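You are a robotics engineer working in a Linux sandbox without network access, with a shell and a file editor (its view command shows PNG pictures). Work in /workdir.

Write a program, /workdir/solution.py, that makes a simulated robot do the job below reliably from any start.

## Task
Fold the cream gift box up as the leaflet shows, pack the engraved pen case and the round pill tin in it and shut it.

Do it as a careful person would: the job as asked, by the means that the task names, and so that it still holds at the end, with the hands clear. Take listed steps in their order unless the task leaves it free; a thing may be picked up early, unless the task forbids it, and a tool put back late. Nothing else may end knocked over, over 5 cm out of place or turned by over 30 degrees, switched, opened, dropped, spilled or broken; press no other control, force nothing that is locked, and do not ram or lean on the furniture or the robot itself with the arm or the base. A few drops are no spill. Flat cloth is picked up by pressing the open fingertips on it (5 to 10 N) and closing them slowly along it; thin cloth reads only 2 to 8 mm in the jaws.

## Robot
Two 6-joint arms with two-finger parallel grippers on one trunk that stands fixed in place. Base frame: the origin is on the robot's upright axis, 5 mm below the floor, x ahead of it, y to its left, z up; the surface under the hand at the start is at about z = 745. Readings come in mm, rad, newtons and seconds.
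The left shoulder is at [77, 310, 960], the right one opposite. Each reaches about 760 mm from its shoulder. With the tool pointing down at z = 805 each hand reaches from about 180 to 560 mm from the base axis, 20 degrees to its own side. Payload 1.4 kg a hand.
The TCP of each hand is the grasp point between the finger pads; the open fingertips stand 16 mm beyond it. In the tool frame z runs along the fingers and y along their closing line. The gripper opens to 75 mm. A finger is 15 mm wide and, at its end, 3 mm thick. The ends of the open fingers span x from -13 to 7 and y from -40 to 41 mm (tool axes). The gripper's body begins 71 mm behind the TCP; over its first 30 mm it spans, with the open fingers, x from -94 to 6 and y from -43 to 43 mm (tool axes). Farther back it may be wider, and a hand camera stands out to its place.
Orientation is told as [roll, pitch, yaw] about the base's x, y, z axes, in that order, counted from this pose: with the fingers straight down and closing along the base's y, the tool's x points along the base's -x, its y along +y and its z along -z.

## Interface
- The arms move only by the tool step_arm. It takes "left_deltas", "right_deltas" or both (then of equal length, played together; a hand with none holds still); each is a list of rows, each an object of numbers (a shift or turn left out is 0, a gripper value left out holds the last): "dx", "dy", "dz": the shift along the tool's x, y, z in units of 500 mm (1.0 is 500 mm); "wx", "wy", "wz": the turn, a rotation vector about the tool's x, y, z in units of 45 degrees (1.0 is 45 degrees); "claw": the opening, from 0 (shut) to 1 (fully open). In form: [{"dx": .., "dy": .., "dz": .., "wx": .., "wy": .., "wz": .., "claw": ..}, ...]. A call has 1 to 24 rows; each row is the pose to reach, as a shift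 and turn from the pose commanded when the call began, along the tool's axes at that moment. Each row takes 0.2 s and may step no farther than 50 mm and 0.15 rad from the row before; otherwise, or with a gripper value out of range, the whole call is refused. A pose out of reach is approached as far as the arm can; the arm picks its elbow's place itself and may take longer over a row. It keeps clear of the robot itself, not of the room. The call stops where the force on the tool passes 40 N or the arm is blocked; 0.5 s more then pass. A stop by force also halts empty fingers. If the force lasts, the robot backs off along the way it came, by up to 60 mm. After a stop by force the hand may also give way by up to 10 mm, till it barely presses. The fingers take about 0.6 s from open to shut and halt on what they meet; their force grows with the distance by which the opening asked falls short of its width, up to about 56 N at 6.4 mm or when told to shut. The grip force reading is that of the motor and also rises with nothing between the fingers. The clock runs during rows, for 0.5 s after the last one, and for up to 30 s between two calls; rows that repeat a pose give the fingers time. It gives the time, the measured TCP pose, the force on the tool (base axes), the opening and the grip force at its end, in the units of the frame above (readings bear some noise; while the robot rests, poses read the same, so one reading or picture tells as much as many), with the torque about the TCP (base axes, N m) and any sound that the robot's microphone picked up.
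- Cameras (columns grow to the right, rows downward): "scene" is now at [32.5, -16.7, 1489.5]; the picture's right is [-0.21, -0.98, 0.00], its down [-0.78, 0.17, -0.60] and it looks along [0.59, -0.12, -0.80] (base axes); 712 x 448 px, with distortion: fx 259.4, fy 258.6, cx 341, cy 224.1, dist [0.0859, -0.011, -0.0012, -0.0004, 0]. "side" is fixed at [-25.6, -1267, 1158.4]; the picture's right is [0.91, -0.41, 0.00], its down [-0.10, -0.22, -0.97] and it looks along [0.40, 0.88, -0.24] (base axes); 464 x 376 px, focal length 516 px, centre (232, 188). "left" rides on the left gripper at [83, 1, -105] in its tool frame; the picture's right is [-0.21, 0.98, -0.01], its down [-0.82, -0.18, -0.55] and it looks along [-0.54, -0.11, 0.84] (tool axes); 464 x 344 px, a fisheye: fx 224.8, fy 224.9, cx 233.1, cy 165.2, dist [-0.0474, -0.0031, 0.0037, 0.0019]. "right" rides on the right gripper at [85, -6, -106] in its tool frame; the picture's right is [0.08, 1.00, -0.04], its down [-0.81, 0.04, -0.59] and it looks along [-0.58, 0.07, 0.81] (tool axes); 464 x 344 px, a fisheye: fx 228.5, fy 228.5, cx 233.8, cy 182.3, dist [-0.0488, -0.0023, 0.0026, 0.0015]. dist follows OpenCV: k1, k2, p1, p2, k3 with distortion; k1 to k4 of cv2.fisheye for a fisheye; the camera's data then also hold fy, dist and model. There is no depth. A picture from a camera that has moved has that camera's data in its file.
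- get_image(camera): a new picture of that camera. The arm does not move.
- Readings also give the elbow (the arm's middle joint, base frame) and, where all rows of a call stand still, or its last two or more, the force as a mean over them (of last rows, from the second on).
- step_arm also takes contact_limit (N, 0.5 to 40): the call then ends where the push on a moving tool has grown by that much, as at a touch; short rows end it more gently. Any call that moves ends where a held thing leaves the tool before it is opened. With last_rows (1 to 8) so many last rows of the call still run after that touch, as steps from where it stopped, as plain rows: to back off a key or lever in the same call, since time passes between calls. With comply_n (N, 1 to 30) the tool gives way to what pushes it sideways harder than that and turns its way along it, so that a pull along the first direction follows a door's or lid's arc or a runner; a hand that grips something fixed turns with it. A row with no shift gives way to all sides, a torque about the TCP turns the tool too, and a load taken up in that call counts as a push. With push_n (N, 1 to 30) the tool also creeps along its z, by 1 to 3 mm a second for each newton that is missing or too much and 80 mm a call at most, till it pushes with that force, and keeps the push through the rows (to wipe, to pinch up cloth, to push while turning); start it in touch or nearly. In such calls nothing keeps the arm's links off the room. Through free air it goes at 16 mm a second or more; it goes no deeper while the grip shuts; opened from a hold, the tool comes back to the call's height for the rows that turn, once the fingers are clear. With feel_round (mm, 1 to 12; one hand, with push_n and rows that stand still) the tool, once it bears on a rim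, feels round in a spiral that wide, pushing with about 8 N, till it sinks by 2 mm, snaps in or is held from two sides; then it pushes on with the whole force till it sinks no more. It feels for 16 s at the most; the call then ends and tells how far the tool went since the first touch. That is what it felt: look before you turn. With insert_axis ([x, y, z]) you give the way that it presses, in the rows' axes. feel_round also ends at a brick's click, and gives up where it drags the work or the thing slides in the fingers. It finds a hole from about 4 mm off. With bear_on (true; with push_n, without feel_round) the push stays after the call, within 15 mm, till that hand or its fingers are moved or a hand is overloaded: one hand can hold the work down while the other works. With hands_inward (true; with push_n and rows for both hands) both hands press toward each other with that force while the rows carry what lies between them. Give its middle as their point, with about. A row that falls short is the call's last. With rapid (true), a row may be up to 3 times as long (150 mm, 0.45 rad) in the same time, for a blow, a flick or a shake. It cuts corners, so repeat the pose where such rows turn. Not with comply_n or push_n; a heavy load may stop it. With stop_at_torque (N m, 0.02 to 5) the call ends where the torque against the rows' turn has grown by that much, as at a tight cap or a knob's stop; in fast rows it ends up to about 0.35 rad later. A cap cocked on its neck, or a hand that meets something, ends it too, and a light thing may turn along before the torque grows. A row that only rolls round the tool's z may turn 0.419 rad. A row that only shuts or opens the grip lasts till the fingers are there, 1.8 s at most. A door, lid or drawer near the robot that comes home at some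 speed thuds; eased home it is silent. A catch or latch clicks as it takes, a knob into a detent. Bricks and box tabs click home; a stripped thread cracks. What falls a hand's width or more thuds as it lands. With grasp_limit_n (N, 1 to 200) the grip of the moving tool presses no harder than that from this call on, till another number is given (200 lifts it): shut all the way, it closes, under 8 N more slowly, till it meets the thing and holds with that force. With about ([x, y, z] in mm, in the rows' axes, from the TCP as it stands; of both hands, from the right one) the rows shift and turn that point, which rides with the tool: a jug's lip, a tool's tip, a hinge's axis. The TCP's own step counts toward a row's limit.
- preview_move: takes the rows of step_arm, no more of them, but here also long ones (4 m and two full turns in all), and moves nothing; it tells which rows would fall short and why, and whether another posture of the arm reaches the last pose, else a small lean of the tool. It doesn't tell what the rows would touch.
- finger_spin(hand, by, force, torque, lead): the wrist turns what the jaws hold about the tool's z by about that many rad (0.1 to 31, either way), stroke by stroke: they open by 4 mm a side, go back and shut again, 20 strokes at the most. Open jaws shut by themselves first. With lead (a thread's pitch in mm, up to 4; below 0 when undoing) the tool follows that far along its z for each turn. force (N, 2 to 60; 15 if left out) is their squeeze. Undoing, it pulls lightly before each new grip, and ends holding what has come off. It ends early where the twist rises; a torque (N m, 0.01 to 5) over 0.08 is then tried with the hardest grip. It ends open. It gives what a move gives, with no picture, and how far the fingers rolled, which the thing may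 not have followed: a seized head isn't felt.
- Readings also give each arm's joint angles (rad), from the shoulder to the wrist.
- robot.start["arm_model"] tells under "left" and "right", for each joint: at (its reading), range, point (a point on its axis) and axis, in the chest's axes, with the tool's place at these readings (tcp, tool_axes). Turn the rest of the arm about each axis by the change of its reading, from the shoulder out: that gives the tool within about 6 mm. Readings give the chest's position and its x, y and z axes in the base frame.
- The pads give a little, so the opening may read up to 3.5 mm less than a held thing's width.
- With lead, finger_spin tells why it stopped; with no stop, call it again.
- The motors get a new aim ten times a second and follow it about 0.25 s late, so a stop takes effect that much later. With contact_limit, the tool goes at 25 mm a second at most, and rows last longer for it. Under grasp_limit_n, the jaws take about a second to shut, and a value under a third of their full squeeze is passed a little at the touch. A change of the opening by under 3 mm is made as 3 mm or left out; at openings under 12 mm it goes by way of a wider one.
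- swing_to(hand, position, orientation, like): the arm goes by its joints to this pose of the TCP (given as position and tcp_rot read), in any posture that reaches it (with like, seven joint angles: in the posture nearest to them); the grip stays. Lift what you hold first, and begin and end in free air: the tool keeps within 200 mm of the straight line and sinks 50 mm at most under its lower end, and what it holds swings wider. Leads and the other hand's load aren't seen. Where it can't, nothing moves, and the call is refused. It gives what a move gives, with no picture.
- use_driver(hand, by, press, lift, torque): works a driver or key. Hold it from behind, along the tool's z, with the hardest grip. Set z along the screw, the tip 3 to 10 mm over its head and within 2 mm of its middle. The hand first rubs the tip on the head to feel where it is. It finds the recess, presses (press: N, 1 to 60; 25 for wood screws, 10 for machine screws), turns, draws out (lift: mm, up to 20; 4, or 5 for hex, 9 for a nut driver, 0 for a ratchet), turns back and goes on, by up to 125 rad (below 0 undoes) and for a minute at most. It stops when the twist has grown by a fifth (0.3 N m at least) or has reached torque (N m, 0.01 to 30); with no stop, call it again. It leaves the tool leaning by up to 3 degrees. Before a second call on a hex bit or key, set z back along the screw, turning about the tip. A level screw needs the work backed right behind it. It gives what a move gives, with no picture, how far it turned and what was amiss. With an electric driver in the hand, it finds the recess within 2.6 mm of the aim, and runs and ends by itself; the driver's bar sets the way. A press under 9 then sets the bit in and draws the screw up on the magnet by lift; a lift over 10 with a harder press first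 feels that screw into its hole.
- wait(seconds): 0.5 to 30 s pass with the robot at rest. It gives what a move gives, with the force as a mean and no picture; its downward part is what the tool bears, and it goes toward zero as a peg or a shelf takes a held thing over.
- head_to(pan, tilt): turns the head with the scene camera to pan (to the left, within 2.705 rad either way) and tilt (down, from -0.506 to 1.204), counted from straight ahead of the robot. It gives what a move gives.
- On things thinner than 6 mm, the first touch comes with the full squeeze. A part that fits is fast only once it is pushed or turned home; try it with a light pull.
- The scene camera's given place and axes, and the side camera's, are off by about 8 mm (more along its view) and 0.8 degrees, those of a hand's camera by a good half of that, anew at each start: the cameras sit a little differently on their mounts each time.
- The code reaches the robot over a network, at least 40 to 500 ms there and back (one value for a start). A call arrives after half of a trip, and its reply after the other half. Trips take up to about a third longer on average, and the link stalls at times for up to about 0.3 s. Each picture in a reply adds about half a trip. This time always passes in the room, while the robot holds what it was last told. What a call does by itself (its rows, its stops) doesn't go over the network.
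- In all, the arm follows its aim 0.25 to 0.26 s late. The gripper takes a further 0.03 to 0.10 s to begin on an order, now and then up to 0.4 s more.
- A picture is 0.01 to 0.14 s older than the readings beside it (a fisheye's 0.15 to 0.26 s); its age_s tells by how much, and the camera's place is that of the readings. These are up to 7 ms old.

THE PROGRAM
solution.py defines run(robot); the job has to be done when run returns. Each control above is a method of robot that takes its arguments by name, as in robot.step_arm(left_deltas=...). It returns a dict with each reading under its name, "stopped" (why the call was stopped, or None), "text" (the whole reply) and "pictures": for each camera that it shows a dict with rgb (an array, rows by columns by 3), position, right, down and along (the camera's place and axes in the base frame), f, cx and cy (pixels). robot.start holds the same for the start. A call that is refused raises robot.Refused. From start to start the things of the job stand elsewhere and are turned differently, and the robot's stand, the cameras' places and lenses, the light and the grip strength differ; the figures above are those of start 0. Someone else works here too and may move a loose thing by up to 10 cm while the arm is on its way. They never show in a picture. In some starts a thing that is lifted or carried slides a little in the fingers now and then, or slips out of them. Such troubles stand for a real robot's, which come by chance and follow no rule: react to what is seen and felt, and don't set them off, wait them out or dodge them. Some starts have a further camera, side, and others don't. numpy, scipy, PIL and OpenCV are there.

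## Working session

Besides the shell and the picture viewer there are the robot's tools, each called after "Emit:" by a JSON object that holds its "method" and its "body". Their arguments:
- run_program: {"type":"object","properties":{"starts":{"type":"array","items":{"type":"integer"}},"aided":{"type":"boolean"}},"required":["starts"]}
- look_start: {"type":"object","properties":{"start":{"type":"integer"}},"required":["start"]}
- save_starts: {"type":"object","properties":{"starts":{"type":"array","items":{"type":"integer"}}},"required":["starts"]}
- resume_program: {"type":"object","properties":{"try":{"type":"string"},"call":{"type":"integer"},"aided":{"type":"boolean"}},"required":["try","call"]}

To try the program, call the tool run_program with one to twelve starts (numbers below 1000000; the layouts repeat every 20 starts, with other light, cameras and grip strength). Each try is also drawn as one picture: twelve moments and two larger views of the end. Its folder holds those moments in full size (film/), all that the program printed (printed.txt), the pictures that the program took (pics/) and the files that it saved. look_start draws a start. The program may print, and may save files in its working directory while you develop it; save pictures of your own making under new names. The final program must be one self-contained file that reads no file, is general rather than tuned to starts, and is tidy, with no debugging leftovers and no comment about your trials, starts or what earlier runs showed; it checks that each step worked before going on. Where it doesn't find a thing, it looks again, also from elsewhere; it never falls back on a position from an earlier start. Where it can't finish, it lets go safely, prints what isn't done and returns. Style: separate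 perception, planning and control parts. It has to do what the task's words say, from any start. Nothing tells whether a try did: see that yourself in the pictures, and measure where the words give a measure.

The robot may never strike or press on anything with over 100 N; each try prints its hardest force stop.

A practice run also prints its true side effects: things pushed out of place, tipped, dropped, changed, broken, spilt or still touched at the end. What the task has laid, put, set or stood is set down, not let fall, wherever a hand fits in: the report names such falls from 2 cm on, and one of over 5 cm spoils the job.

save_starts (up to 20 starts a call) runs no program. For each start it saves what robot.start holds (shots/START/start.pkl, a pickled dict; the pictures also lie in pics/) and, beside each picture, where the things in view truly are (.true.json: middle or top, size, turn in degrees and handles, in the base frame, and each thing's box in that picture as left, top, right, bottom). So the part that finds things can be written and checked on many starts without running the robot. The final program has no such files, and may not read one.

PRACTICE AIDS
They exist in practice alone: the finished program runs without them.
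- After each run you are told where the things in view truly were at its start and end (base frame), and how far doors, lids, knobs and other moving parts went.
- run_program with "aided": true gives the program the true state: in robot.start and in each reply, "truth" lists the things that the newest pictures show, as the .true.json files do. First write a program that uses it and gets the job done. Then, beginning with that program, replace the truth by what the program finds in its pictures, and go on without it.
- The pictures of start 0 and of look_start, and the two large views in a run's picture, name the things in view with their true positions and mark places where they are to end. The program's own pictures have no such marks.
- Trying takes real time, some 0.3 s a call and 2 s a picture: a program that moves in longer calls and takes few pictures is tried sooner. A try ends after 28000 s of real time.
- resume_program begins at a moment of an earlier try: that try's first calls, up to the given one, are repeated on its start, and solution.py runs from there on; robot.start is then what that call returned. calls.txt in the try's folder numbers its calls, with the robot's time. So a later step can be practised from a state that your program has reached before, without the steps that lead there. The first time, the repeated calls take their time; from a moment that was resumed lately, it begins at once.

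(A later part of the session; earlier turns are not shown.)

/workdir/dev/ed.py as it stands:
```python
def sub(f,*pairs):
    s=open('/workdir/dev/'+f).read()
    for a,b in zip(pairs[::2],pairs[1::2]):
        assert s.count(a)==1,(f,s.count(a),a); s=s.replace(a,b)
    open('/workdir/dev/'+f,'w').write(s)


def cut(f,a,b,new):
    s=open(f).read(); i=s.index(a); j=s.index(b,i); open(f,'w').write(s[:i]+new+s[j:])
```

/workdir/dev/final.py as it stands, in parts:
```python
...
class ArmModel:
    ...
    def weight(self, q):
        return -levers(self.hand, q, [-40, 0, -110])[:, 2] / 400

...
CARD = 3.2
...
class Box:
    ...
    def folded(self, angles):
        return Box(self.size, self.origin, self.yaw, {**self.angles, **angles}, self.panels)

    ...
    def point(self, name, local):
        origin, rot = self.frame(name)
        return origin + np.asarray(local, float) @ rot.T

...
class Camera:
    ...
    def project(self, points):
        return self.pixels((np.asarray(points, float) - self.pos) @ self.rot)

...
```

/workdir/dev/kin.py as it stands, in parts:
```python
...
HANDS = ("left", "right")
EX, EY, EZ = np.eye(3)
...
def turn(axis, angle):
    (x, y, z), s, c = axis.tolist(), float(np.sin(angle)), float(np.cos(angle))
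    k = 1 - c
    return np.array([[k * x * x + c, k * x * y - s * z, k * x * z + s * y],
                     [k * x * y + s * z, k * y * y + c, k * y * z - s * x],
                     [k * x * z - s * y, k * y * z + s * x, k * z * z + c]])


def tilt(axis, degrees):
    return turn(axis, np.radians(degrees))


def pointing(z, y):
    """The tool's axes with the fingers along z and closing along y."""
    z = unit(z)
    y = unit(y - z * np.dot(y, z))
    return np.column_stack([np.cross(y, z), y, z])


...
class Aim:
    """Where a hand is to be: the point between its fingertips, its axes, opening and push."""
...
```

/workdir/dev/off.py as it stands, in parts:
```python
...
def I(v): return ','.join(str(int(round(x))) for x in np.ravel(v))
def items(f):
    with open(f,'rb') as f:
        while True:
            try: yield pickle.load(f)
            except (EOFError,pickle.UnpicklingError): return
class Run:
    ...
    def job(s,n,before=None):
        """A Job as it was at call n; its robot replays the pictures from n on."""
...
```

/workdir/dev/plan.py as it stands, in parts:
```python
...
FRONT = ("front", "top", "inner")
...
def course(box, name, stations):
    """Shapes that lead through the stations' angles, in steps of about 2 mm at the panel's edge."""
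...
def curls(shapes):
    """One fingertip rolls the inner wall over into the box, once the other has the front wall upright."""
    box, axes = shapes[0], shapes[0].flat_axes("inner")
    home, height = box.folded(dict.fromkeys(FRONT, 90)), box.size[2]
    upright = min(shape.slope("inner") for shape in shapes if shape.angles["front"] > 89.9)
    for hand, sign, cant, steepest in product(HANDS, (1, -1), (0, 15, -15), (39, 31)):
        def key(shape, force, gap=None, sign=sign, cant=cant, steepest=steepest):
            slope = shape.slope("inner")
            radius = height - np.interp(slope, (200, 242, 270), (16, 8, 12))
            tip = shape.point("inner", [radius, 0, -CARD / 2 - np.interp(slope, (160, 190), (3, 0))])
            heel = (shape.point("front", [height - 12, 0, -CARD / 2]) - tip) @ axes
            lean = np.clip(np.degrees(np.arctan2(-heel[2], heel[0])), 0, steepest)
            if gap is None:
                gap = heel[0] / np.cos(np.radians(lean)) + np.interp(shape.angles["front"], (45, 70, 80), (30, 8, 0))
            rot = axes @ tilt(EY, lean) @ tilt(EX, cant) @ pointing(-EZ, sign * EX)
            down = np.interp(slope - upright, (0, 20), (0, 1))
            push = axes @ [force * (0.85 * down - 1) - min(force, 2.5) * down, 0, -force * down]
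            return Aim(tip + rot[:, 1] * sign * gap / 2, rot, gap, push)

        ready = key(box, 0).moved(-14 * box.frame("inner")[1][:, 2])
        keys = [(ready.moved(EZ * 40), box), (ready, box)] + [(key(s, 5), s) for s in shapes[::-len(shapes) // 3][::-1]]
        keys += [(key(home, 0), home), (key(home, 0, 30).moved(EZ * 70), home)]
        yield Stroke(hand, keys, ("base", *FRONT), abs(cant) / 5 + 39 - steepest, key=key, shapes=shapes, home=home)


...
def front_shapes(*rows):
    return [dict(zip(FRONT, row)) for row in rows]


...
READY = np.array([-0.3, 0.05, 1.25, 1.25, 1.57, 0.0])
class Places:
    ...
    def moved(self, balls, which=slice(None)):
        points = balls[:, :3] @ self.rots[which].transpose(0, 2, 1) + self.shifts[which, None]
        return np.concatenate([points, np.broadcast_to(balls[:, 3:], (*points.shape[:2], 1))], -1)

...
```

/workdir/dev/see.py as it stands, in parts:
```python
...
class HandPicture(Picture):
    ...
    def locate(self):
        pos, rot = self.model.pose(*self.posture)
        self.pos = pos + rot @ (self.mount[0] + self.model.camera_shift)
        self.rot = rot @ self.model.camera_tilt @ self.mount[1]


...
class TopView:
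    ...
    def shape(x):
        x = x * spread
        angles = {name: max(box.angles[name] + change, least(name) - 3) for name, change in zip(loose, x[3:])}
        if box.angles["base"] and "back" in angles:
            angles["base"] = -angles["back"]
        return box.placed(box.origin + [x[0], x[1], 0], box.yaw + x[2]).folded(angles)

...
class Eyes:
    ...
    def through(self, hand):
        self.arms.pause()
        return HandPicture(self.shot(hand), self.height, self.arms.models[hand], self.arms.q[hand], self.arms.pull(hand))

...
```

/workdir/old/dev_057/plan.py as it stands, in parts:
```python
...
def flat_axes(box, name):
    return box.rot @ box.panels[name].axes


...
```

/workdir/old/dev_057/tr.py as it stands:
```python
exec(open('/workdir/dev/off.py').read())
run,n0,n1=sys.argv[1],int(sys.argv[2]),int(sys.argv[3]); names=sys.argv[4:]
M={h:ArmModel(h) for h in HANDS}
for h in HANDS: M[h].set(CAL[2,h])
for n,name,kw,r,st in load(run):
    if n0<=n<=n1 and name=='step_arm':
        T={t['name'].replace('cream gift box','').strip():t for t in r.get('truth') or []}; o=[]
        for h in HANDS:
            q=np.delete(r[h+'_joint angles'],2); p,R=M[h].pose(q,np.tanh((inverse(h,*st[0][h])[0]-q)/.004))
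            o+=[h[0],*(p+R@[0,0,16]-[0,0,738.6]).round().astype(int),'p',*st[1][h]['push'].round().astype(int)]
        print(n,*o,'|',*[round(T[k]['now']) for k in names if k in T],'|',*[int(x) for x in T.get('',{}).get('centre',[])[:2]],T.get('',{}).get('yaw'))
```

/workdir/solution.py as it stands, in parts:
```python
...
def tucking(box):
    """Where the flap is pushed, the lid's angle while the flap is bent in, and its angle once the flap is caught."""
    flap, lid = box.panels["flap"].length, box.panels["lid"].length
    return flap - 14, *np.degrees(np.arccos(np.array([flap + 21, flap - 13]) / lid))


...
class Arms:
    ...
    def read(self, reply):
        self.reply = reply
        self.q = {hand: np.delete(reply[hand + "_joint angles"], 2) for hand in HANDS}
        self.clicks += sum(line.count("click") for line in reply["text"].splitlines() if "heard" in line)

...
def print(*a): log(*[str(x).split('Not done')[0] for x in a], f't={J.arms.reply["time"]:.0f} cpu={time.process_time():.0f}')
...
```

```bash
cd /workdir/dev && ls ../runs/065_start2 old; cat tr.py; python tr.py 066:2 414 452 l front top inner fe+ | cut -c1-150
```

```text
../runs/065_start2:
calls.txt
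film
film.png
log.pkl
out.txt
pics
printed.txt
solution.py
states.pkl
"""tr.py run:start from to hands names: per call, true angles and tip (box frame) / error / push / gap."""
exec(open('/workdir/dev/off.py').read())
R=Run(sys.argv[1]); a,b=int(sys.argv[2]),int(sys.argv[3]); names=sys.argv[5:]; box=R.job(a).world.box
for n in range(a,b+1):
    if n not in R.L or R.L[n][1]!='step_arm': continue
    A=R.job(n).arms; T={nick(k):t for k,t in R.T[n].items()}; o=[n,I([T[k]['now'] for k in names if k in T and 'now' in T[k]])]
    if 'box' in names: o+=['b'+I((R.own(T['']['centre'])-box.origin)@box.rot)+'/%d'%T['']['tilt']]
    for k in ('pen case','pill tin'):
        if k[-4:].strip() in names and k in T: o+=[I((R.own(T[k]['centre'])-box.origin)@box.rot)+'/%d,%d'%(T[k]['yaw'],T[k]['tilt'])]
    for h in HANDS:
        if h[0] in sys.argv[4]: o+=['|',I((A.at(h).tip-box.origin)@box.rot),'e'+I((A.at(h).tip-A.aim[h].tip)@box.rot),'f'+I(felt(A,h)@box.rot),'g%.0f'%A.gap(h)]
    print(*o,R.L[n][3]['stopped'] or '')
414 38,58,14,90 | -2,121,60 e-2,-2,-1 f0,0,1 g24 
415 48,58,16,90 | -1,108,64 e-1,-5,1 f0,-1,0 g32 
416 56,61,17,90 | -2,92,65 e-2,-5,3 f0,-1,0 g35 
417 62,68,18,90 | -2,84,62 e-2,1,2 f1,-3,-4 g38 
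418 76,76,18,96 | -1,71,64 e-1,-2,6 f2,-4,-5 g38 
419 89,74,16,111 | -1,58,66 e-1,-8,15 f3,-3,-6 g44 
420 91,74,16,114 | -1,53,59 e-1,-11,15 f2,-3,-9 g41 
421 91,75,16,114 | -1,53,57 e-1,-11,15 f2,-4,-11 g41 
422 91,76,15,114 | -1,52,57 e-1,-12,14 f3,-4,-13 g41 
423 91,77,14,114 | -2,53,57 e-2,-11,14 f3,-5,-15 g40 
424 91,78,13,115 | -2,53,55 e-2,-11,13 f3,-5,-16 g40 
425 91,80,13,115 | -3,52,53 e-3,-12,12 f2,-4,-16 g39 
426 91,80,13,115 | -2,51,51 e-2,-14,12 f3,-4,-20 g39 
427 91,82,13,115 | -3,52,48 e-3,-13,11 f3,-4,-20 g36 
428 91,83,12,115 | -2,51,47 e-2,-14,13 f3,-4,-24 g36 
429 91,85,12,115 | -3,51,47 e-3,-14,12 f3,-4,-24 g36 
430 91,85,12,115 | -2,51,46 e-2,-13,12 f3,-5,-26 g36 
431 91,86,11,115 | -3,51,45 e-3,-14,11 f3,-5,-28 g36 
432 91,86,11,114 | -4,51,43 e-4,-13,10 f3,-5,-28 g36 
433 91,86,11,114 | -4,52,43 e-4,-13,11 f3,-5,-27 g36 
434 91,87,10,114 | -1,60,46 e-1,-14,33 f7,-1,-24 g20 
435 91,87,10,113 | 0,64,47 e0,-14,33 f6,-1,-23 g12 
436 91,86,11,113 | 0,69,46 e0,-9,32 f6,-1,-22 g0 
437 91,86,12,113 | 0,69,46 e0,-9,32 f6,-1,-22 g0 
438 82,93,13,103 | -1,78,45 e-1,-1,31 f6,5,-26 g0 
439 72,93,15,89 | -2,79,44 e-2,-3,30 f6,5,-30 g17 
440 71,93,15,89 | -1,77,45 e-1,-6,31 f6,1,-30 g18 
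441 71,91,19,89 | 1,75,46 e1,2,32 f6,-3,-25 g20 
442 71,90,20,89 | 2,76,46 e2,-1,32 f6,-2,-25 g13 
443 72,90,20,91 | 3,81,46 e3,3,33 f6,-3,-24 g0 
444 72,90,20,91 | 3,81,46 e3,3,33 f6,-3,-24 g0 
445 72,90,20,89 | 2,83,45 e2,4,32 f6,4,-26 g0 
446 70,89,22,89 | 2,89,44 e2,6,30 f5,4,-29 g18 
447 70,89,22,89 | 2,87,44 e2,5,30 f5,0,-29 g18 
448 53,58,18,91 | 1,89,84 e1,0,0 f0,0,-1 g30 
449 40,89,26,91 | 5,73,55 e5,-5,4 f0,0,-2 g0 
450 39,92,28,95 | 4,73,51 e4,-5,0 f-1,1,-6 g0 
451 39,94,28,97 | 3,73,49 e3,-6,-3 f-1,1,-11 g0 
452 39,94,28,99 | 3,74,48 e3,-5,-3 f-1,0,-17 g0 ls: cannot access 'old': No such file or directory
```

```bash
cd /workdir/dev && sed -n '/^def curls/,/^def pinches/p;/^def to_curl_inner/,/^def to_raise_back/p;/    def curl(/,/    def pinch/p' ../runs/065_start2/solution.py; grep -h "curl_inner\|crease_top" ../runs/06[45]_start*/out.txt | cut -c1-150; sed -n '/^class Box/,/    def folded/p' shape.py; grep -n "^STRIP\|^CARD\|^TABS" shape.py
```

```text
def curls(shapes):
    """One fingertip rolls the inner wall over into the box while the other finger comes to back up the front wall."""
    box, axes = shapes[0], shapes[0].flat_axes("inner")
    home, height = box.folded(dict.fromkeys(FRONT, 90)), box.size[2]
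    for hand, sign, cant in product(HANDS, (1, -1), (0, 15, -15)):
        def key(shape, force, gap=None, sign=sign, cant=cant):
            slope = shape.slope("inner")
            lean = np.interp(slope, (185, 220), (20, 0))
            tip = shape.point("inner", [height - np.interp(slope, (200, 242, 270), (16, 8, 12)), 0, -CARD / 2 - np.interp(slope, (120, 180), (3, 0))])
            if gap is None:
                span = (shape.point("front", [height - 12, 0, -CARD / 2]) - tip) @ axes[:, 0] / np.cos(np.radians(lean))
                gap = span + np.interp(shape.angles["front"], (45, 78, 87), (30, 14, 0))
            rot = axes @ tilt(EY, lean) @ tilt(EX, cant) @ pointing(-EZ, sign * EX)
            return Aim(tip + rot[:, 1] * sign * gap / 2, rot, gap, force * axes @ tilt(EY, -min(slope, 163)) @ EZ)

        ready = key(box, 0).moved(-14 * box.frame("inner")[1][:, 2])
        keys = [(ready.moved(EZ * 40), box), (ready, box)] + [(key(s, 6), s) for s in shapes[::-len(shapes) // 3][::-1]]
        keys += [(key(home, 0), home), (key(home, 0, 30).moved(EZ * 70), home)]
        yield Stroke(hand, keys, ("base", *FRONT), abs(cant) / 5, key=key, shapes=shapes, home=home)


def pinches(name, grips, shapes, depth, pushes=None, touch=()):
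def to_curl_inner(box):
    rest = [box.angles[name] for name in FRONT]
    shapes = course(box, "inner", front_shapes(*np.maximum([(74, 66, 13), (88, 76, 20), (90, 90, 28), (90, 94, 58)], rest)))
    return curls(shapes), holds([box, shapes[-1]], base_spots(30, 0, -30), 15)


def to_raise_back(box):
    def curl(self, work, hold):
        """Rolls the inner wall over and pinches it to the front wall; held by one finger only, its tabs then drop home."""
        arms, hand, home = self.arms, work.hand, work.home
        out = home.flat_axes("front")[:, 0]
        with self.holding(work, hold):
            arms.clicks = 0
            self.follow(work, 26)
            for lift in (0, 0, 6):
                for gap in (20, 12, 0, 0):
                    with suppress(Stopped):
                        self.braced(hand, [work.key(home, 0).moved(-out * max(gap - 10, 0) / 2).but(gap=gap, push=lift * EZ)], rest=1)
                for gap, outward, down in ((0, 7, 3), (18, 7, 7), (18, 3, 7), (18, 0, 0)):
                    with suppress(Stopped):
                        self.braced(hand, [work.key(home, 0, max(gap, 10)).but(gap=gap, push=outward * out - down * EZ)], rest=3)
                    if arms.clicks and gap:
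                        break
                if arms.clicks:
                    break
            self.braced(hand, [work.key(home, 0).but(gap=30)] * 2 + [work.aims[-1]], step=12)

    def pinch(self, work, hold=None):
crease_top r8/25 -> front=36^46 top=57^99~53 #453
curl_inner r18/16 STOP#475(stopped in row 1 (right hand): the held thing) -> front=51^90 top=57^98~82 inner=36^64~11 s-=87~90 #498
curl_inner r18/17 -> front=51^90 top=57^95~95 inner=52^88~11 #542
curl_inner r18/17 STOP#579(stopped in row 2 (right hand): the force on t) -> front=49^82 top=53^64~93 inner=54^94~13 at 341,-5,182 #587
curl_inner r18/15 -> front=51^85~47 top=40^58~88 inner=62^107~14 #632
curl_inner r18/15 STOP#656(stopped in row 4 (right hand): the held thing) -> front=28^58~17 top=32^64~73 inner=52^71~10 #670
crease_top l6/25 -> front=39 top=53^94 #390
curl_inner l15/17 STOP#409(stopped in row 1 (left hand): the held thing ) STOP#410(stopped in row 3 (left hand): the held thing ) STOP#411(stopped in 
curl_inner l15/17 (heard: click, click #465) -> front=90 top=80^96 inner=98^109 s+=89 s-=89 #473
[crease_top>none] crease_top l3/25 -> front=38~42 top=53^94 inner=12~7 #390
curl_inner l18/17 STOP#409(stopped in row 1 (left hand): the held thing ) STOP#410(stopped in row 6 (left hand): the held thing ) -> front=51^90 top=5
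curl_inner l18/17 -> front=52^90 top=54^89~96 inner=61^104~10 #478
curl_inner l16/15 STOP#515(stopped in row 3 (left hand): the force on th) -> front=52^86~47 top=33^55~85 inner=65^111~10 at 345,40,3 #523
curl_inner l17/17 STOP#548(stopped in row 2 (left hand): the held thing ) -> front=30^61 top=25^58~84 inner=56^81~99 #561
curl_inner l18/17 -> front=15^30~12 top=33^73~28 inner=89^155~96 #603
[crease_top>none] Stopped because there is no room for the hands.  t=1124 cpu=38
[crease_top>333,-13,176] -> #364
crease_top r10/25 -> front=37^46~32 top=60^106~72 #382
curl_inner r13/16 STOP#410(stopped in row 2 (right hand): the held thing) -> front=52^91 top=56^96~72 inner=25^57~10 at 335,-21,176 #422
curl_inner r12/18 (heard: click, click #456) -> front=90 top=82^91 inner=97^109 s+=89 s-=89 #468
crease_top l12/25 -> front=40~45 top=54^94~25 inner=13~35 #405
curl_inner l20/21 STOP#440(stopped in row 2 (right hand): the force on t) -> front=90 top=80~83 inner=99^110~104 s+=89 s-=89 #466
[crease_top>375,60,0] -> #381
crease_top l11/25 -> front=35^45 top=60^109~54 fe+=87 #399
curl_inner l12/15 (heard: click, click #437) -> front=90 top=82^93 inner=97^109 s+=89 s-=89 #448
crease_top l9/25 -> front=39 top=50^89 inner=8 #401
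curl_inner l12/11 (heard: click, click #429) -> front=90 top=81^98 inner=98^111 s+=89~92 s-=89 #441
class Box:
    """The blank: its size, where its base lies, and each crease's angle in degrees."""

    def __init__(self, size, origin, yaw, angles=None, panels=None):
        self.size, self.origin, self.yaw = np.array(size, float), np.array(origin, float), yaw
        self.rot = turn(EZ, yaw)
        self.panels = panels or cut_panels(*size)
        self.angles = {**dict.fromkeys(self.panels, 0.0), **(angles or {})}
        tipped, arm = self.rot @ turn(EX, -np.radians(self.angles["base"])), EY * self.size[1] / 2
        self.frames = {"base": (self.origin + EZ * CARD / 2 + (tipped - self.rot) @ arm, tipped)}

    def folded(self, angles):
50:CARD = 3.2
51:STRIP = 2 * CARD
52:TABS = (0.15, 0.41)
```

```bash
cd /workdir/dev && grep -h "rais:s" ../runs/066_start2/out.txt ../runs/066_start7/out.txt; python tr.py 066:2 132 150 l s+ fe+ | cut -c1-100;  python tr.py 066:7 213 226 l s- fe- | cut -c1-100; python tr.py 066:7 386 394 l front top inner
```

```text
rais:s+ l12/25 -> s+=83^139~86 #162
rais:s- r11/25 -> s-=84^141 #212
[rais:s+>drag331,91,-18] -> at 341,109,-14 #140
rais:s+ r20/24 -> s+=82^140 #170
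rais:s- l11/12 -> s-=86^146 fe-=-12^0~0 be-=-12^0~0 #231
133 16,0 | 80,284,372 e0,-1,2 f0,0,0 g65 
134 16,0 | 148,42,143 e21,62,92 f0,0,0 g51 
135 16,0 | 126,-19,51 e0,1,-1 f0,-1,0 g51 
136 19,0 | 113,-19,14 e-4,1,-2 f-6,0,-1 g51 
137 31,0 | 108,-19,22 e-6,1,-4 f-7,0,-1 g51 
138 36,0 | 106,-19,26 e-2,1,-9 f-7,1,-1 g51 
139 40,0 | 103,-20,28 e-3,0,-10 f-7,1,1 g51 
140 49,0 | 98,-20,33 e-4,0,-8 f-6,1,0 g51 
141 63,0 | 90,-19,41 e-4,1,-6 f-5,0,0 g51 
142 72,0 | 86,-19,43 e3,1,-8 f-5,0,1 g51 
143 87,0 | 78,-19,44 e2,1,-8 f-6,0,1 g51 
144 104,0 | 69,-19,42 e3,1,-8 f-6,1,0 g51 
145 121,0 | 61,-19,39 e5,1,-7 f-5,1,-1 g51 
146 134,0 | 54,-19,34 e6,1,-5 f-5,1,-3 g51 
147 137,-4 | 54,-20,33 e10,0,0 f-4,0,-5 g51 
148 138,-6 | 53,-19,32 e9,1,-1 f-4,0,-5 g51 
149 139,-8 | 53,-19,31 e9,1,-2 f-5,0,-6 g51 
150 138,-9 | 53,-19,31 e9,1,-1 f-5,0,-6 g51 
213 69,0 | -82,-16,49 e-7,4,-9 f4,-2,0 g50 
214 78,0 | -76,-15,52 e-2,5,-5 f5,-1,0 g50 
215 98,0 | -63,-15,53 e2,5,-5 f5,-1,0 g50 
216 119,0 | -50,-15,49 e1,5,-5 f3,0,0 g50 
217 136,-3 | -40,-16,42 e-3,4,-4 f4,-2,-4 g50 
218 142,-13 | -37,-13,38 e-6,7,3 f7,-7,-11 g50 
219 144,-20 | -36,-14,36 e-5,6,1 f7,-7,-11 g50 
220 145,-24 | -35,-14,36 e-5,6,0 f7,-6,-12 g50 
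221 146,-26 | -35,-14,35 e-5,6,0 f7,-6,-12 g50 
222 146,-28 | -35,-13,35 e-5,7,0 f7,-6,-12 g50 
223 86,-12 | -82,-20,103 e2,0,1 f0,0,1 g50 
224 86,-12 | 16,187,244 e73,-129,-120 f0,0,0 g50 
225 86,-12 | -56,318,359 e1,2,-4 f-1,-1,2 g50 
386 44,0,10 | -21,125,38 e-1,0,0 f0,0,0 g28 
387 42,1,6 | -21,124,37 e-1,-1,-1 f0,0,0 g2 
388 37,41,6 | -20,129,33 e0,1,-1 f0,3,-5 g2 
389 38,84,18 | -20,125,34 e0,-6,9 f2,4,-7 g3 
390 37,86,17 | -20,125,33 e0,-6,8 f1,4,-7 g3 
391 39,60,6 | -20,125,35 e0,-1,0 f0,0,0 g2 
392 39,48,8 | -20,105,115 e0,-1,-2 f0,0,0 g24 
393 39,48,8 | -4,281,364 e1,0,1 f0,0,-1 g24 
```

```bash
cd /workdir/dev && python3 - <<'E'
from ed import sub,cut
cut('plan.py','def curls(shapes):','        ready = key(box, 0).moved(-14','''def curls(shapes):
    """One fingertip rolls the inner wall over into the box, once the other has the front wall upright."""
    box, axes = shapes[0], shapes[0].flat_axes("inner")
    home, height = box.folded(dict.fromkeys(FRONT, 90)), box.size[2]
    upright = 90 + min(shape.slope("inner") for shape in shapes if shape.angles["front"] > 89.9)
    for hand, sign, cant, steepest in product(HANDS, (1, -1), (0, 15, -15), (42, 37, 32)):
        def key(shape, force, gap=None, sign=sign, cant=cant, steepest=steepest):
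            slope, front = shape.slope("inner"), shape.angles["front"]
            tip = shape.point("inner", [height - np.interp(slope, (200, 242, 270), (13, 8, 12)), 0, -CARD / 2])
            outward, _, upward = (shape.point("front", [height - 9, 0, -CARD / 2]) - tip) @ axes
            lean = np.clip(np.arctan2(-upward, outward), 0, np.radians(steepest))
            tip = tip + EZ * min(upward + outward * np.tan(lean), 0) * np.interp(front, (50, 62), (0, 1))
            if gap is None:
                gap = outward / np.cos(lean) + np.interp(front, (45, 58, 64), (25, 7, 0))
            rot = axes @ turn(EY, lean) @ tilt(EX, cant) @ pointing(-EZ, sign * EX)
            down = np.interp(slope + front, (150, 210, 222, upright, upright + 20), (0.3, 0.8, 0.3, 0.2, 1))
            push = axes @ [force * (0.85 * down - 1) - min(force, 3) * down * (front > 89), 0, -force * down]
            return Aim(tip + rot[:, 1] * sign * gap / 2, rot, gap, push)

''')
sub('plan.py','abs(cant) / 5 + 39 - steepest','abs(cant) / 5 + 42 - steepest',
'''    rest = [box.angles[name] for name in FRONT]
    shapes = course(box, "inner", front_shapes(*np.maximum([(70, 62, 12), (90, 56, 12), (90, 90, 28), (90, 94, 58)], rest)))
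''','''    bent = box.angles["top"] + box.angles["inner"]
    rest = box.angles["front"], min(bent - 8, 58), max(bent - 58, 8)
    stations = np.maximum([(58, 77, 17), (75, 63, 14), (90, 54, 12), (90, 90, 28), (90, 94, 58)], rest)
    shapes = course(box.folded(dict(zip(FRONT, rest))), "inner", front_shapes(*stations))
''')
E
grep -n "^def turn\|^def tilt" -A3 kin.py; python tr.py 066:17 803 826 lr back lid flap w+ w- box | cut -c1-150
```

```text
39:def turn(axis, angle):
40-    (x, y, z), s, c = axis.tolist(), float(np.sin(angle)), float(np.cos(angle))
41-    k = 1 - c
42-    return np.array([[k * x * x + c, k * x * y - s * z, k * x * z + s * y],
--
47:def tilt(axis, degrees):
48-    return turn(axis, np.radians(degrees))
49-
50-
803 28,-1,56,98,97 b-1,-2,0/0 | 0,-309,103 e0,-1,-1 f0,0,0 g0 | 2,121,30 e2,1,-2 f0,0,0 g0 
804 28,-1,56,98,97 b-1,-2,0/0 | 1,-253,79 e1,0,-1 f0,0,0 g0 | 2,89,28 e2,1,-3 f0,0,0 g0 
805 78,7,56,98,97 b-1,-2,0/0 | 0,-109,184 e0,12,98 f1,2,-1 g0 | 2,88,29 e2,0,-2 f0,0,0 g0 
806 83,6,56,98,97 b0,-1,0/0 | 1,-117,89 e1,4,3 f0,0,0 g66 | 2,88,29 e2,0,-2 f0,0,0 g0 
807 90,62,56,98,97 b0,-1,0/0 | 0,-60,62 e0,1,0 f0,2,-3 g62 | -1,87,30 e-1,1,-1 f1,-1,0 g0 
808 90,63,56,98,97 b0,-1,0/0 | 1,-59,62 e1,1,-1 f0,0,-2 g63 | 0,121,102 e0,0,-2 f0,0,0 g0 
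809 90,63,56,98,97 b0,-1,0/0 | 0,-59,62 e0,1,-1 f0,1,-2 g63 | 1,99,102 e1,-1,-3 f0,0,0 g0 
810 90,63,59,98,97 b0,-1,0/0 | 1,-59,62 e1,1,-1 f0,0,-2 g62 | 0,95,99 e0,7,-5 f0,-3,0 g0 
811 90,57,82,98,97 b0,-1,0/0 | -1,-62,67 e-1,0,5 f0,3,-3 g62 | 0,74,100 e0,-2,2 f0,-3,0 g0 
812 90,54,84,98,97 b0,0,0/0 | -2,-61,69 e-2,3,7 f0,4,-3 g62 | 0,60,96 e0,-6,4 f0,-2,0 g0 
813 90,52,74,98,97 b-2,3,0/0 | -3,-57,71 e-3,6,8 f0,5,-4 g62 | 0,54,94 e0,-5,4 f0,-2,0 g0 
814 90,52,57,98,97 b-2,4,0/0 | -6,-55,72 e-6,8,10 f0,4,-4 g62 | 2,54,95 e2,-5,4 f-1,-1,0 g0 
815 90,54,57,98,97 b-2,8,0/0 | -5,-49,73 e-5,14,12 f0,3,-3 g60 | 0,57,86 e0,-3,3 f0,0,0 g0 
816 90,56,57,98,97 b-2,8,0/0 | -5,-48,72 e-5,14,12 f0,1,-3 g60 | 2,61,77 e2,-1,1 f0,-1,-1 g0 
817 90,59,56,98,97 b-2,8,0/0 | -4,-50,68 e-4,11,10 f0,0,-3 g60 | 3,62,69 e3,0,0 f-1,-1,-1 g0 
818 88,63,56,98,97 b-2,8,0/0 | -4,-52,67 e-4,9,9 f0,0,-4 g60 | 2,62,63 e2,0,0 f0,-1,-1 g0 
819 87,67,56,98,97 b-2,8,0/0 | -4,-53,67 e-4,8,10 f0,0,-5 g60 | 2,62,56 e2,0,0 f0,-1,-1 g0 
820 90,65,55,98,97 b-2,9,0/0 | -5,-49,66 e-5,12,11 f0,3,-9 g60 | 2,68,51 e2,6,-5 f0,-2,-1 g0 
821 89,75,40,98,97 b-2,9,0/0 | -5,-50,58 e-5,10,4 f0,-1,-7 g60 | 0,100,58 e0,2,-4 f0,0,1 g0 
822 90,75,-9,98,97 b-2,9,0/0 | -5,-49,60 e-5,8,9 f0,0,-9 g60 | 0,103,92 e0,5,-10 f0,-1,1 g0 
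823 87,90,-45,98,96 b-2,-3,0/0 | -4,-62,50 e-4,-4,-1 f0,1,-7 g60 | -3,69,55 e-3,10,-1 f0,-4,-6 g0 
824 83,62,-5,98,96 b1,-7,0/0 | 1,-62,90 e1,-3,-1 f0,1,0 g54 | 0,61,99 e0,2,-2 f0,-1,0 g0 
825 83,51,-5,98,96 b0,-6,0/0 | -57,-467,375 e-1,-3,3 f0,0,-1 g54 | 1,61,99 e1,2,-3 f0,-1,0 g0 
```

```bash
cd /workdir/dev && bash mk; sed -n '/^def cut_panels/,/^class Box/p' shape.py; python3 - <<'E'
exec(open('/workdir/dev/off.py').read())
R=Run('066:17'); b=R.job(803).world.box; print(b.size,tucking(b),b.panels['flap'].length,b.panels['lid'].length)
E
python tr.py 065:2 678 700 lr back lid flap box | cut -c1-150; sed -n '/    def shut(self, closer/,/    def move_thing/p' ../runs/065_start2/solution.py
```

```text
def cut_panels(width, depth, height):
    """The blank's panels, with x across the box and y toward its front wall."""
    a, b, h = width / 2, depth / 2, height
    lid, flap, rim, wing = -b - h, -b - h - depth + 10, b + h + STRIP, a - 4.3
    ear, ear_end, tall = b - 3.3, b - 3 + 0.313 * width, a + h - 1.5

    def both(*points):
        return [(s * x, y) for x, y in points for s in (1, -1)]

    panels = {"base": Panel(None, (0, 0), (1, 0), both((a, b), (a, -b))),
              "front": Panel("base", (0, b), (0, 1), both((a, b), (a, b + h))),
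              "top": Panel("front", (0, b + h), (0, 1), both((a - 3, b + h), (a - 3, rim))),
              "inner": Panel("top", (0, rim), (0, 1), both((a - 3, rim), (a - 5, rim + h - 0.4))),
              "back": Panel("base", (0, -b), (0, -1), both((a - 2, -b), (a - 2, lid))),
              "lid": Panel("back", (0, lid), (0, -1), both((wing, lid), (wing, flap))),
              "flap": Panel("lid", (0, flap), (0, -1), both((a - 10, flap), (a - 21.5, flap - h + 9)))}
    for s, mark in ((1, "+"), (-1, "-")):
        for name, parent, hinge, out, outline in (
                ("side", "base", (a, 0), (1, 0), [(a, ear), (a + h, ear), (a + h, -ear), (a, -ear)]),
                ("front ear", "side" + mark, (a + h / 2, ear), (0, 1),
                 [(a + 3, ear), (a + 3, ear_end), (tall - 10, ear_end), (tall, ear_end - 20), (tall, ear)]),
                ("back ear", "side" + mark, (a + h / 2, -ear), (0, -1),
                 [(a + 3, -ear), (a + 3, lid - 2), (tall - 10, lid - 2), (tall, lid + 19), (tall, -ear)]),
                ("wing", "lid", (wing, (lid + flap) / 2), (1, 0),
                 [(wing, lid - 3), (wing + 19, lid - 15), (wing + h - 8.5, lid - 47), (wing + h - 8.5, flap + 23),
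                  (wing, flap + 7.5)])):
            panels[name + mark] = Panel(parent, *(np.multiply(p, (s, 1)) for p in (hinge, out, outline)))
    return panels


class Box:
[206.4 167.9  53.3] (np.float64(30.25434842182449), np.float64(65.58692085543888), np.float64(78.58225919690086)) 44.25434842182449 157.88145597867543
678 84,6,53 b0,-4,0/0 | -3,82,31 e-3,-1,0 f0,-1,1 g0 | 0,-114,83 e0,3,4 f0,1,0 g66 
679 90,62,53 b0,-5,0/0 | -1,81,31 e-1,-2,0 f-1,0,1 g0 | 0,-60,55 e0,-2,0 f0,3,-4 g63 
680 90,67,53 b0,-5,0/0 | 1,113,94 e1,-2,-1 f0,1,0 g0 | 0,-60,52 e0,-2,-3 f0,0,-3 g63 
681 90,68,53 b0,-5,0/0 | 1,97,91 e1,1,-1 f0,0,0 g0 | 0,-58,52 e0,-1,-3 f0,0,-2 g63 
682 90,68,53 b0,-5,0/0 | -1,85,88 e-1,1,-1 f0,0,0 g0 | 0,-60,52 e0,-3,-2 f0,1,-3 g63 
683 90,69,65 b0,-5,0/0 | 0,77,84 e0,2,1 f0,-2,0 g0 | -1,-59,51 e-1,-1,-3 f0,1,-1 g63 
684 90,70,82 b0,-5,0/0 | 0,70,81 e0,1,0 f-1,-4,0 g0 | -1,-58,52 e-1,-1,-2 f0,3,-2 g63 
685 87,74,87 b0,-5,0/0 | -1,65,81 e-1,0,2 f0,-5,-1 g0 | 0,-60,52 e0,-3,-2 f0,4,-2 g63 
686 86,78,86 b0,-5,0/0 | 0,64,77 e0,0,4 f0,-6,-2 g0 | 0,-61,49 e0,-4,-4 f0,5,-1 g63 
687 86,79,85 b0,-5,0/0 | 0,68,66 e0,2,0 f0,-6,-2 g0 | -1,-61,49 e-1,-4,-3 f0,5,-2 g60 
688 87,78,91 b0,-5,0/0 | -1,68,60 e-1,2,2 f0,-6,-2 g0 | -1,-59,50 e-1,-3,-1 f0,5,-2 g60 
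689 90,78,99 b0,-5,0/0 | 0,68,49 e0,0,-1 f0,-6,-2 g0 | -1,-57,48 e-1,-1,-1 f0,5,-1 g60 
690 90,78,100 b0,-5,0/0 | 0,68,49 e0,-1,1 f0,-5,-2 g0 | 0,-57,48 e0,-1,0 f0,5,-2 g60 
691 87,86,91 b1,-1,0/0 | 1,98,56 e1,2,1 f0,-1,-1 g0 | 1,-57,44 e1,-2,-4 f0,1,-6 g60 
692 87,95,84 b1,-1,0/0 | 1,97,94 e1,1,-1 f0,0,0 g0 | 1,-56,38 e1,-1,-7 f0,0,-7 g58 
693 87,95,84 b1,-1,0/0 | -3,58,41 e-3,1,-9 f0,1,-6 g0 | 1,-56,37 e1,-1,-7 f0,0,-7 g58 
694 87,95,84 b1,-1,0/0 | -1,54,95 e-1,-2,0 f-1,1,1 g0 | 0,-59,82 e0,-1,-3 f0,0,0 g54 
695 87,95,84 b1,-1,0/0 | -1,54,95 e-1,-2,0 f-1,1,1 g0 | 19,-495,374 e0,0,8 f1,0,-3 g54 
697 87,95,84 b1,-1,0/0 | 24,313,372 e-1,0,2 f0,0,-1 g0 | 18,-497,374 e0,-1,8 f1,0,-3 g54 
    def shut(self, closer, tucker):
        arms, box = self.arms, self.world.box
        extra = {hand: np.zeros(3) for hand in HANDS}

        def both(closing, tucking):
            arms.move({closer.hand: closing, tucker.hand: tucking}, step=8)

        def insist(closing, tucking):
            """As both, with as much more push along the box and upward as the hands have so far lacked."""
            for hand in HANDS:
                extra[hand] = box.rot @ np.clip((extra[hand] + 0.7 * arms.shortfall(hand)) @ box.rot, [0, -10, -10], [0, 10, 10])
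            both(closing.but(push=closing.push + extra[closer.hand]), tucking.but(push=tucking.push + extra[tucker.hand]))

        def backing(force, off=0.0):
            return tucker.key(box, "front", 30, force, off)

        self.hover(closer)
        both(closer.aims[1], backing(0))
        both(closer.lifting + [closer.key(closer.upright, 2)], [backing(1)] * len(closer.lifting) + [backing(2)])
        both([closer.key(closed(box, max(lid, box.angles["lid"])), 3.5, 0.5) for lid in (10, 25, 40, 55, 66)],
             [backing(force) for force in (3.5, 3.5, 3, 2.5, 1.5)])
        both(closer.key(closed(box, 68), 3.6, -1.2), [backing(0, 35), tucker.key(closed(box, 68), "flap", 23, 0, 35)])
        extra[closer.hand] = arms.aim[closer.hand].push
        for lid, flap, force, off in ((69, None, 0, 15), (70, None, 0, 2), (70, 78, 1, 0), (70, 95, 2.5, 0), (70, 108, 3.5, 0),
                                      (72, 112, 3.5, 0), (75, 112, 3.5, 0), (78, 111, 3.5, 0), (81, 108, 3.5, 0), (82, 105, 3.5, 0)):
            insist(closer.key(closed(box, lid), force / 3, force), tucker.key(closed(box, lid, flap), "flap", 22, force, off))
        both(closer.key(closed(box, 83), 6), tucker.key(closed(box, 80, 100), "flap", 20, 0, 25))
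        both(closer.key(closed(box, 90), 8), arms.aim[tucker.hand].moved(40 * EZ))
        top = tucker.aims[-1].moved(-45 * EZ)
        both(arms.aim[closer.hand], [tucker.aims[-1], top, top.but(push=-8 * EZ)])
        both([closer.key(closed(box, 90)), closer.aims[-1]], [top, tucker.aims[-1]])
        self.leave(closer, tucker)

    def move_thing(self, stroke):
```

```bash
cd /workdir/dev && python3 - <<'E'
exec(open('/workdir/dev/off.py').read())
R=Run('066:17'); J=R.job(829); b=J.world.box
for h in HANDS:
    n=min(k for k,e in R.L.items() if e[1]=='get_image' and e[2]['camera']==h); P=R.job(n).eyes.through(h); P.posture=(READY,np.zeros(6),P.model.weight(READY)); P.locate()
    print(h,I(P.pos),[I(P.project(np.array([x,y,790.]))) for x in (280,500) for y in (-200,0,200)])
E
sed -n '/    def lookouts/,/    def route/p' plan.py
```

```text
left 262,366,1166 ['-55,11', '2,-25', '99,-61', '-2,77', '47,59', '120,42']
right 258,-375,1172 ['339,-98', '446,-79', '514,-53', '335,13', '413,19', '466,28']
    def lookouts(self):
        """Aims from which the hands' cameras overlook the table."""
        for y, hand in product((400, 150), HANDS):
            aim = Aim([340, y if hand == "left" else -y, self.world.box.origin[2] + 200], tilt(EY, -30) @ TOOL_DOWN)
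            if self.rate(Stroke(hand, [(aim, self.world.box)])):
                yield hand, aim

    def spare_spots(self, name, taken):
        """Places for a thing on its side of the table that are clear of some balls; the best first."""
        world, thing, rated = self.world, self.world.things[name], []
        taken = np.vstack([taken, world.box.balls] + [t.balls for t in world.things.values() if t is not thing])
        for x, y, yaw in product(range(270, 560, 35), range(250, 640, 35), [0] if thing.round else [thing.yaw, 0]):
            spot = thing.placed([x, np.copysign(y, thing.centre[1] - world.box.origin[1]), world.box.origin[2]], yaw)
            gap = min(apart(spot.balls, taken), self.off_furniture(spot.balls), -beyond(spot.balls[:, :2], world.table.outline).max() - 20)
            if gap > 28 and world.box.distances(spot.centre[None]).min() > 20:
                rated.append((np.linalg.norm(spot.centre - thing.centre) / 3 - min(gap, 100), spot))
        return [spot for _, spot in sorted(rated, key=lambda pair: pair[0])]

    def viewpoints(self, hand, count):
        """Postures, as unlike as can be, from which the hand's camera sees much of the blank."""
        box, chance, postures = self.world.box, self.chance, []
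        for _ in range(6000):
            rot = tilt(EZ, chance.uniform(0, 360)) @ tilt(EY, chance.uniform(0, 50)) @ tilt(EZ, chance.uniform(0, 360)) @ TOOL_DOWN
            aim = Aim(box.point("base", chance.uniform([-140, -300, 55], [140, 190, 120])), rot)
            sights = (box.balls[:, :3] - aim.pos) @ rot - [84, 0, -105]
            seen = np.mean(sights @ [-0.45, 0, 0.89] > 0.77 * np.linalg.norm(sights, axis=1))
            own_side = aim.tip[1] * (1 if hand == "left" else -1) > -130
            if seen > 0.25 and own_side and len(postures) < 10 * count and self.rate(Stroke(hand, [(aim, box)]), 20):
                postures.append(self.models[hand].joints(aim)[0])
        chosen, weights = [READY], np.array([1.5, 1.5, 1.5, 1, 1, 0.6])
        for _ in range(min(count, len(postures))):
            chosen.append(max(postures, key=lambda q: np.linalg.norm((q - chosen) * weights, axis=1).min()))
        for i in range(1, len(chosen)):
            chosen[i:] = sorted(chosen[i:], key=lambda q, last=chosen[i - 1]: np.abs(q - last).sum())
        return [self.models[hand].aim(q, 0) for q in chosen[1:]]

    def route(self, hand, start, goal, gap, box, blocker):
```

```bash
cd /workdir/dev && python tr.py 066:5 459 475 lr front top inner box | cut -c1-150; python tr.py 066:17 742 746 r case | cut -c1-150
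```

```text
459 90,-4,7 b1,0,0/0 | 2,88,31 e2,-1,17 f2,-5,-13 g2 | -1,-33,1 e-1,-3,-2 f0,3,-14 g0 
460 91,-5,8 b1,0,0/0 | 2,88,31 e2,0,17 f2,-5,-13 g3 | -1,-33,1 e-1,-3,-2 f0,3,-14 g0 
461 75,13,10 b1,0,0/0 | 2,94,28 e2,14,15 f2,-3,-10 g21 | -2,-34,0 e-2,-4,-4 f0,0,-14 g0 
462 70,21,13 b0,2,0/0 | 2,106,28 e2,22,14 f1,-4,-10 g12 | -4,-32,2 e-4,-2,-1 f0,1,-16 g0 stopped in row 3 (left hand): the held thing left the tool; t
463 90,-2,7 b0,2,0/0 | 1,90,31 e1,5,17 f2,-2,-11 g3 | -4,-33,0 e-4,-3,-3 f0,0,-14 g0 
464 90,-2,7 b0,2,0/0 | 1,90,31 e1,5,17 f2,-2,-11 g3 | -4,-33,0 e-4,-3,-3 f0,0,-14 g0 
465 89,0,7 b0,2,0/0 | 0,93,30 e0,8,17 f2,5,-14 g3 | -4,-35,0 e-4,-5,-4 f0,-4,-13 g0 
466 54,38,16 b0,2,0/0 | 0,115,21 e0,25,7 f0,3,-11 g19 | -4,-35,0 e-4,-5,-4 f0,-4,-13 g0 
467 54,38,16 b0,2,0/0 | 0,113,21 e0,24,7 f0,0,-11 g19 | -4,-34,0 e-4,-4,-3 f0,-2,-13 g0 
468 59,34,14 b0,2,0/0 | 0,109,22 e0,29,8 f1,-5,-6 g19 | -3,-33,0 e-3,-3,-3 f0,0,-13 g0 
469 69,26,14 b0,2,0/0 | 0,104,26 e0,20,12 f1,-3,-7 g13 | -3,-33,0 e-3,-3,-3 f0,0,-13 g0 
470 87,1,9 b0,2,0/0 | 0,93,30 e0,8,17 f2,-1,-10 g4 | -3,-34,0 e-3,-4,-3 f0,0,-12 g0 
471 87,1,9 b0,2,0/0 | 0,93,30 e0,8,17 f2,-1,-10 g4 | -3,-34,0 e-3,-4,-3 f0,0,-12 g0 
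472 86,3,9 b0,2,0/0 | -2,95,29 e-2,10,16 f2,5,-13 g4 | -4,-35,0 e-4,-5,-3 f0,-4,-13 g0 
473 54,35,15 b0,2,0/0 | -3,114,21 e-3,25,8 f0,3,-11 g19 | -3,-35,0 e-3,-5,-3 f0,-4,-12 g0 
474 54,35,15 b0,2,0/0 | -2,113,21 e-2,24,7 f0,0,-11 g19 | -4,-34,0 e-4,-4,-3 f0,-2,-12 g0 
475 62,25,15 b0,2,0/0 | 0,94,83 e0,-1,-1 f0,0,1 g30 | -5,-32,0 e-5,-2,-3 f0,-1,-11 g0 
742  39,263,9/-1,0 | 39,266,72 e-1,0,-1 f0,0,-1 g60 
743  89,348,9/-4,0 | 40,264,2 e-1,-2,-1 f0,0,1 g60 
744  89,348,9/-4,0 | 41,263,0 e0,-3,-3 f0,0,2 g0 
745  89,348,9/-4,0 | 41,263,-1 e0,0,-1 f0,0,0 g0 
746  89,348,9/-4,0 | 42,263,89 e1,0,-1 f0,0,0 g0 
```

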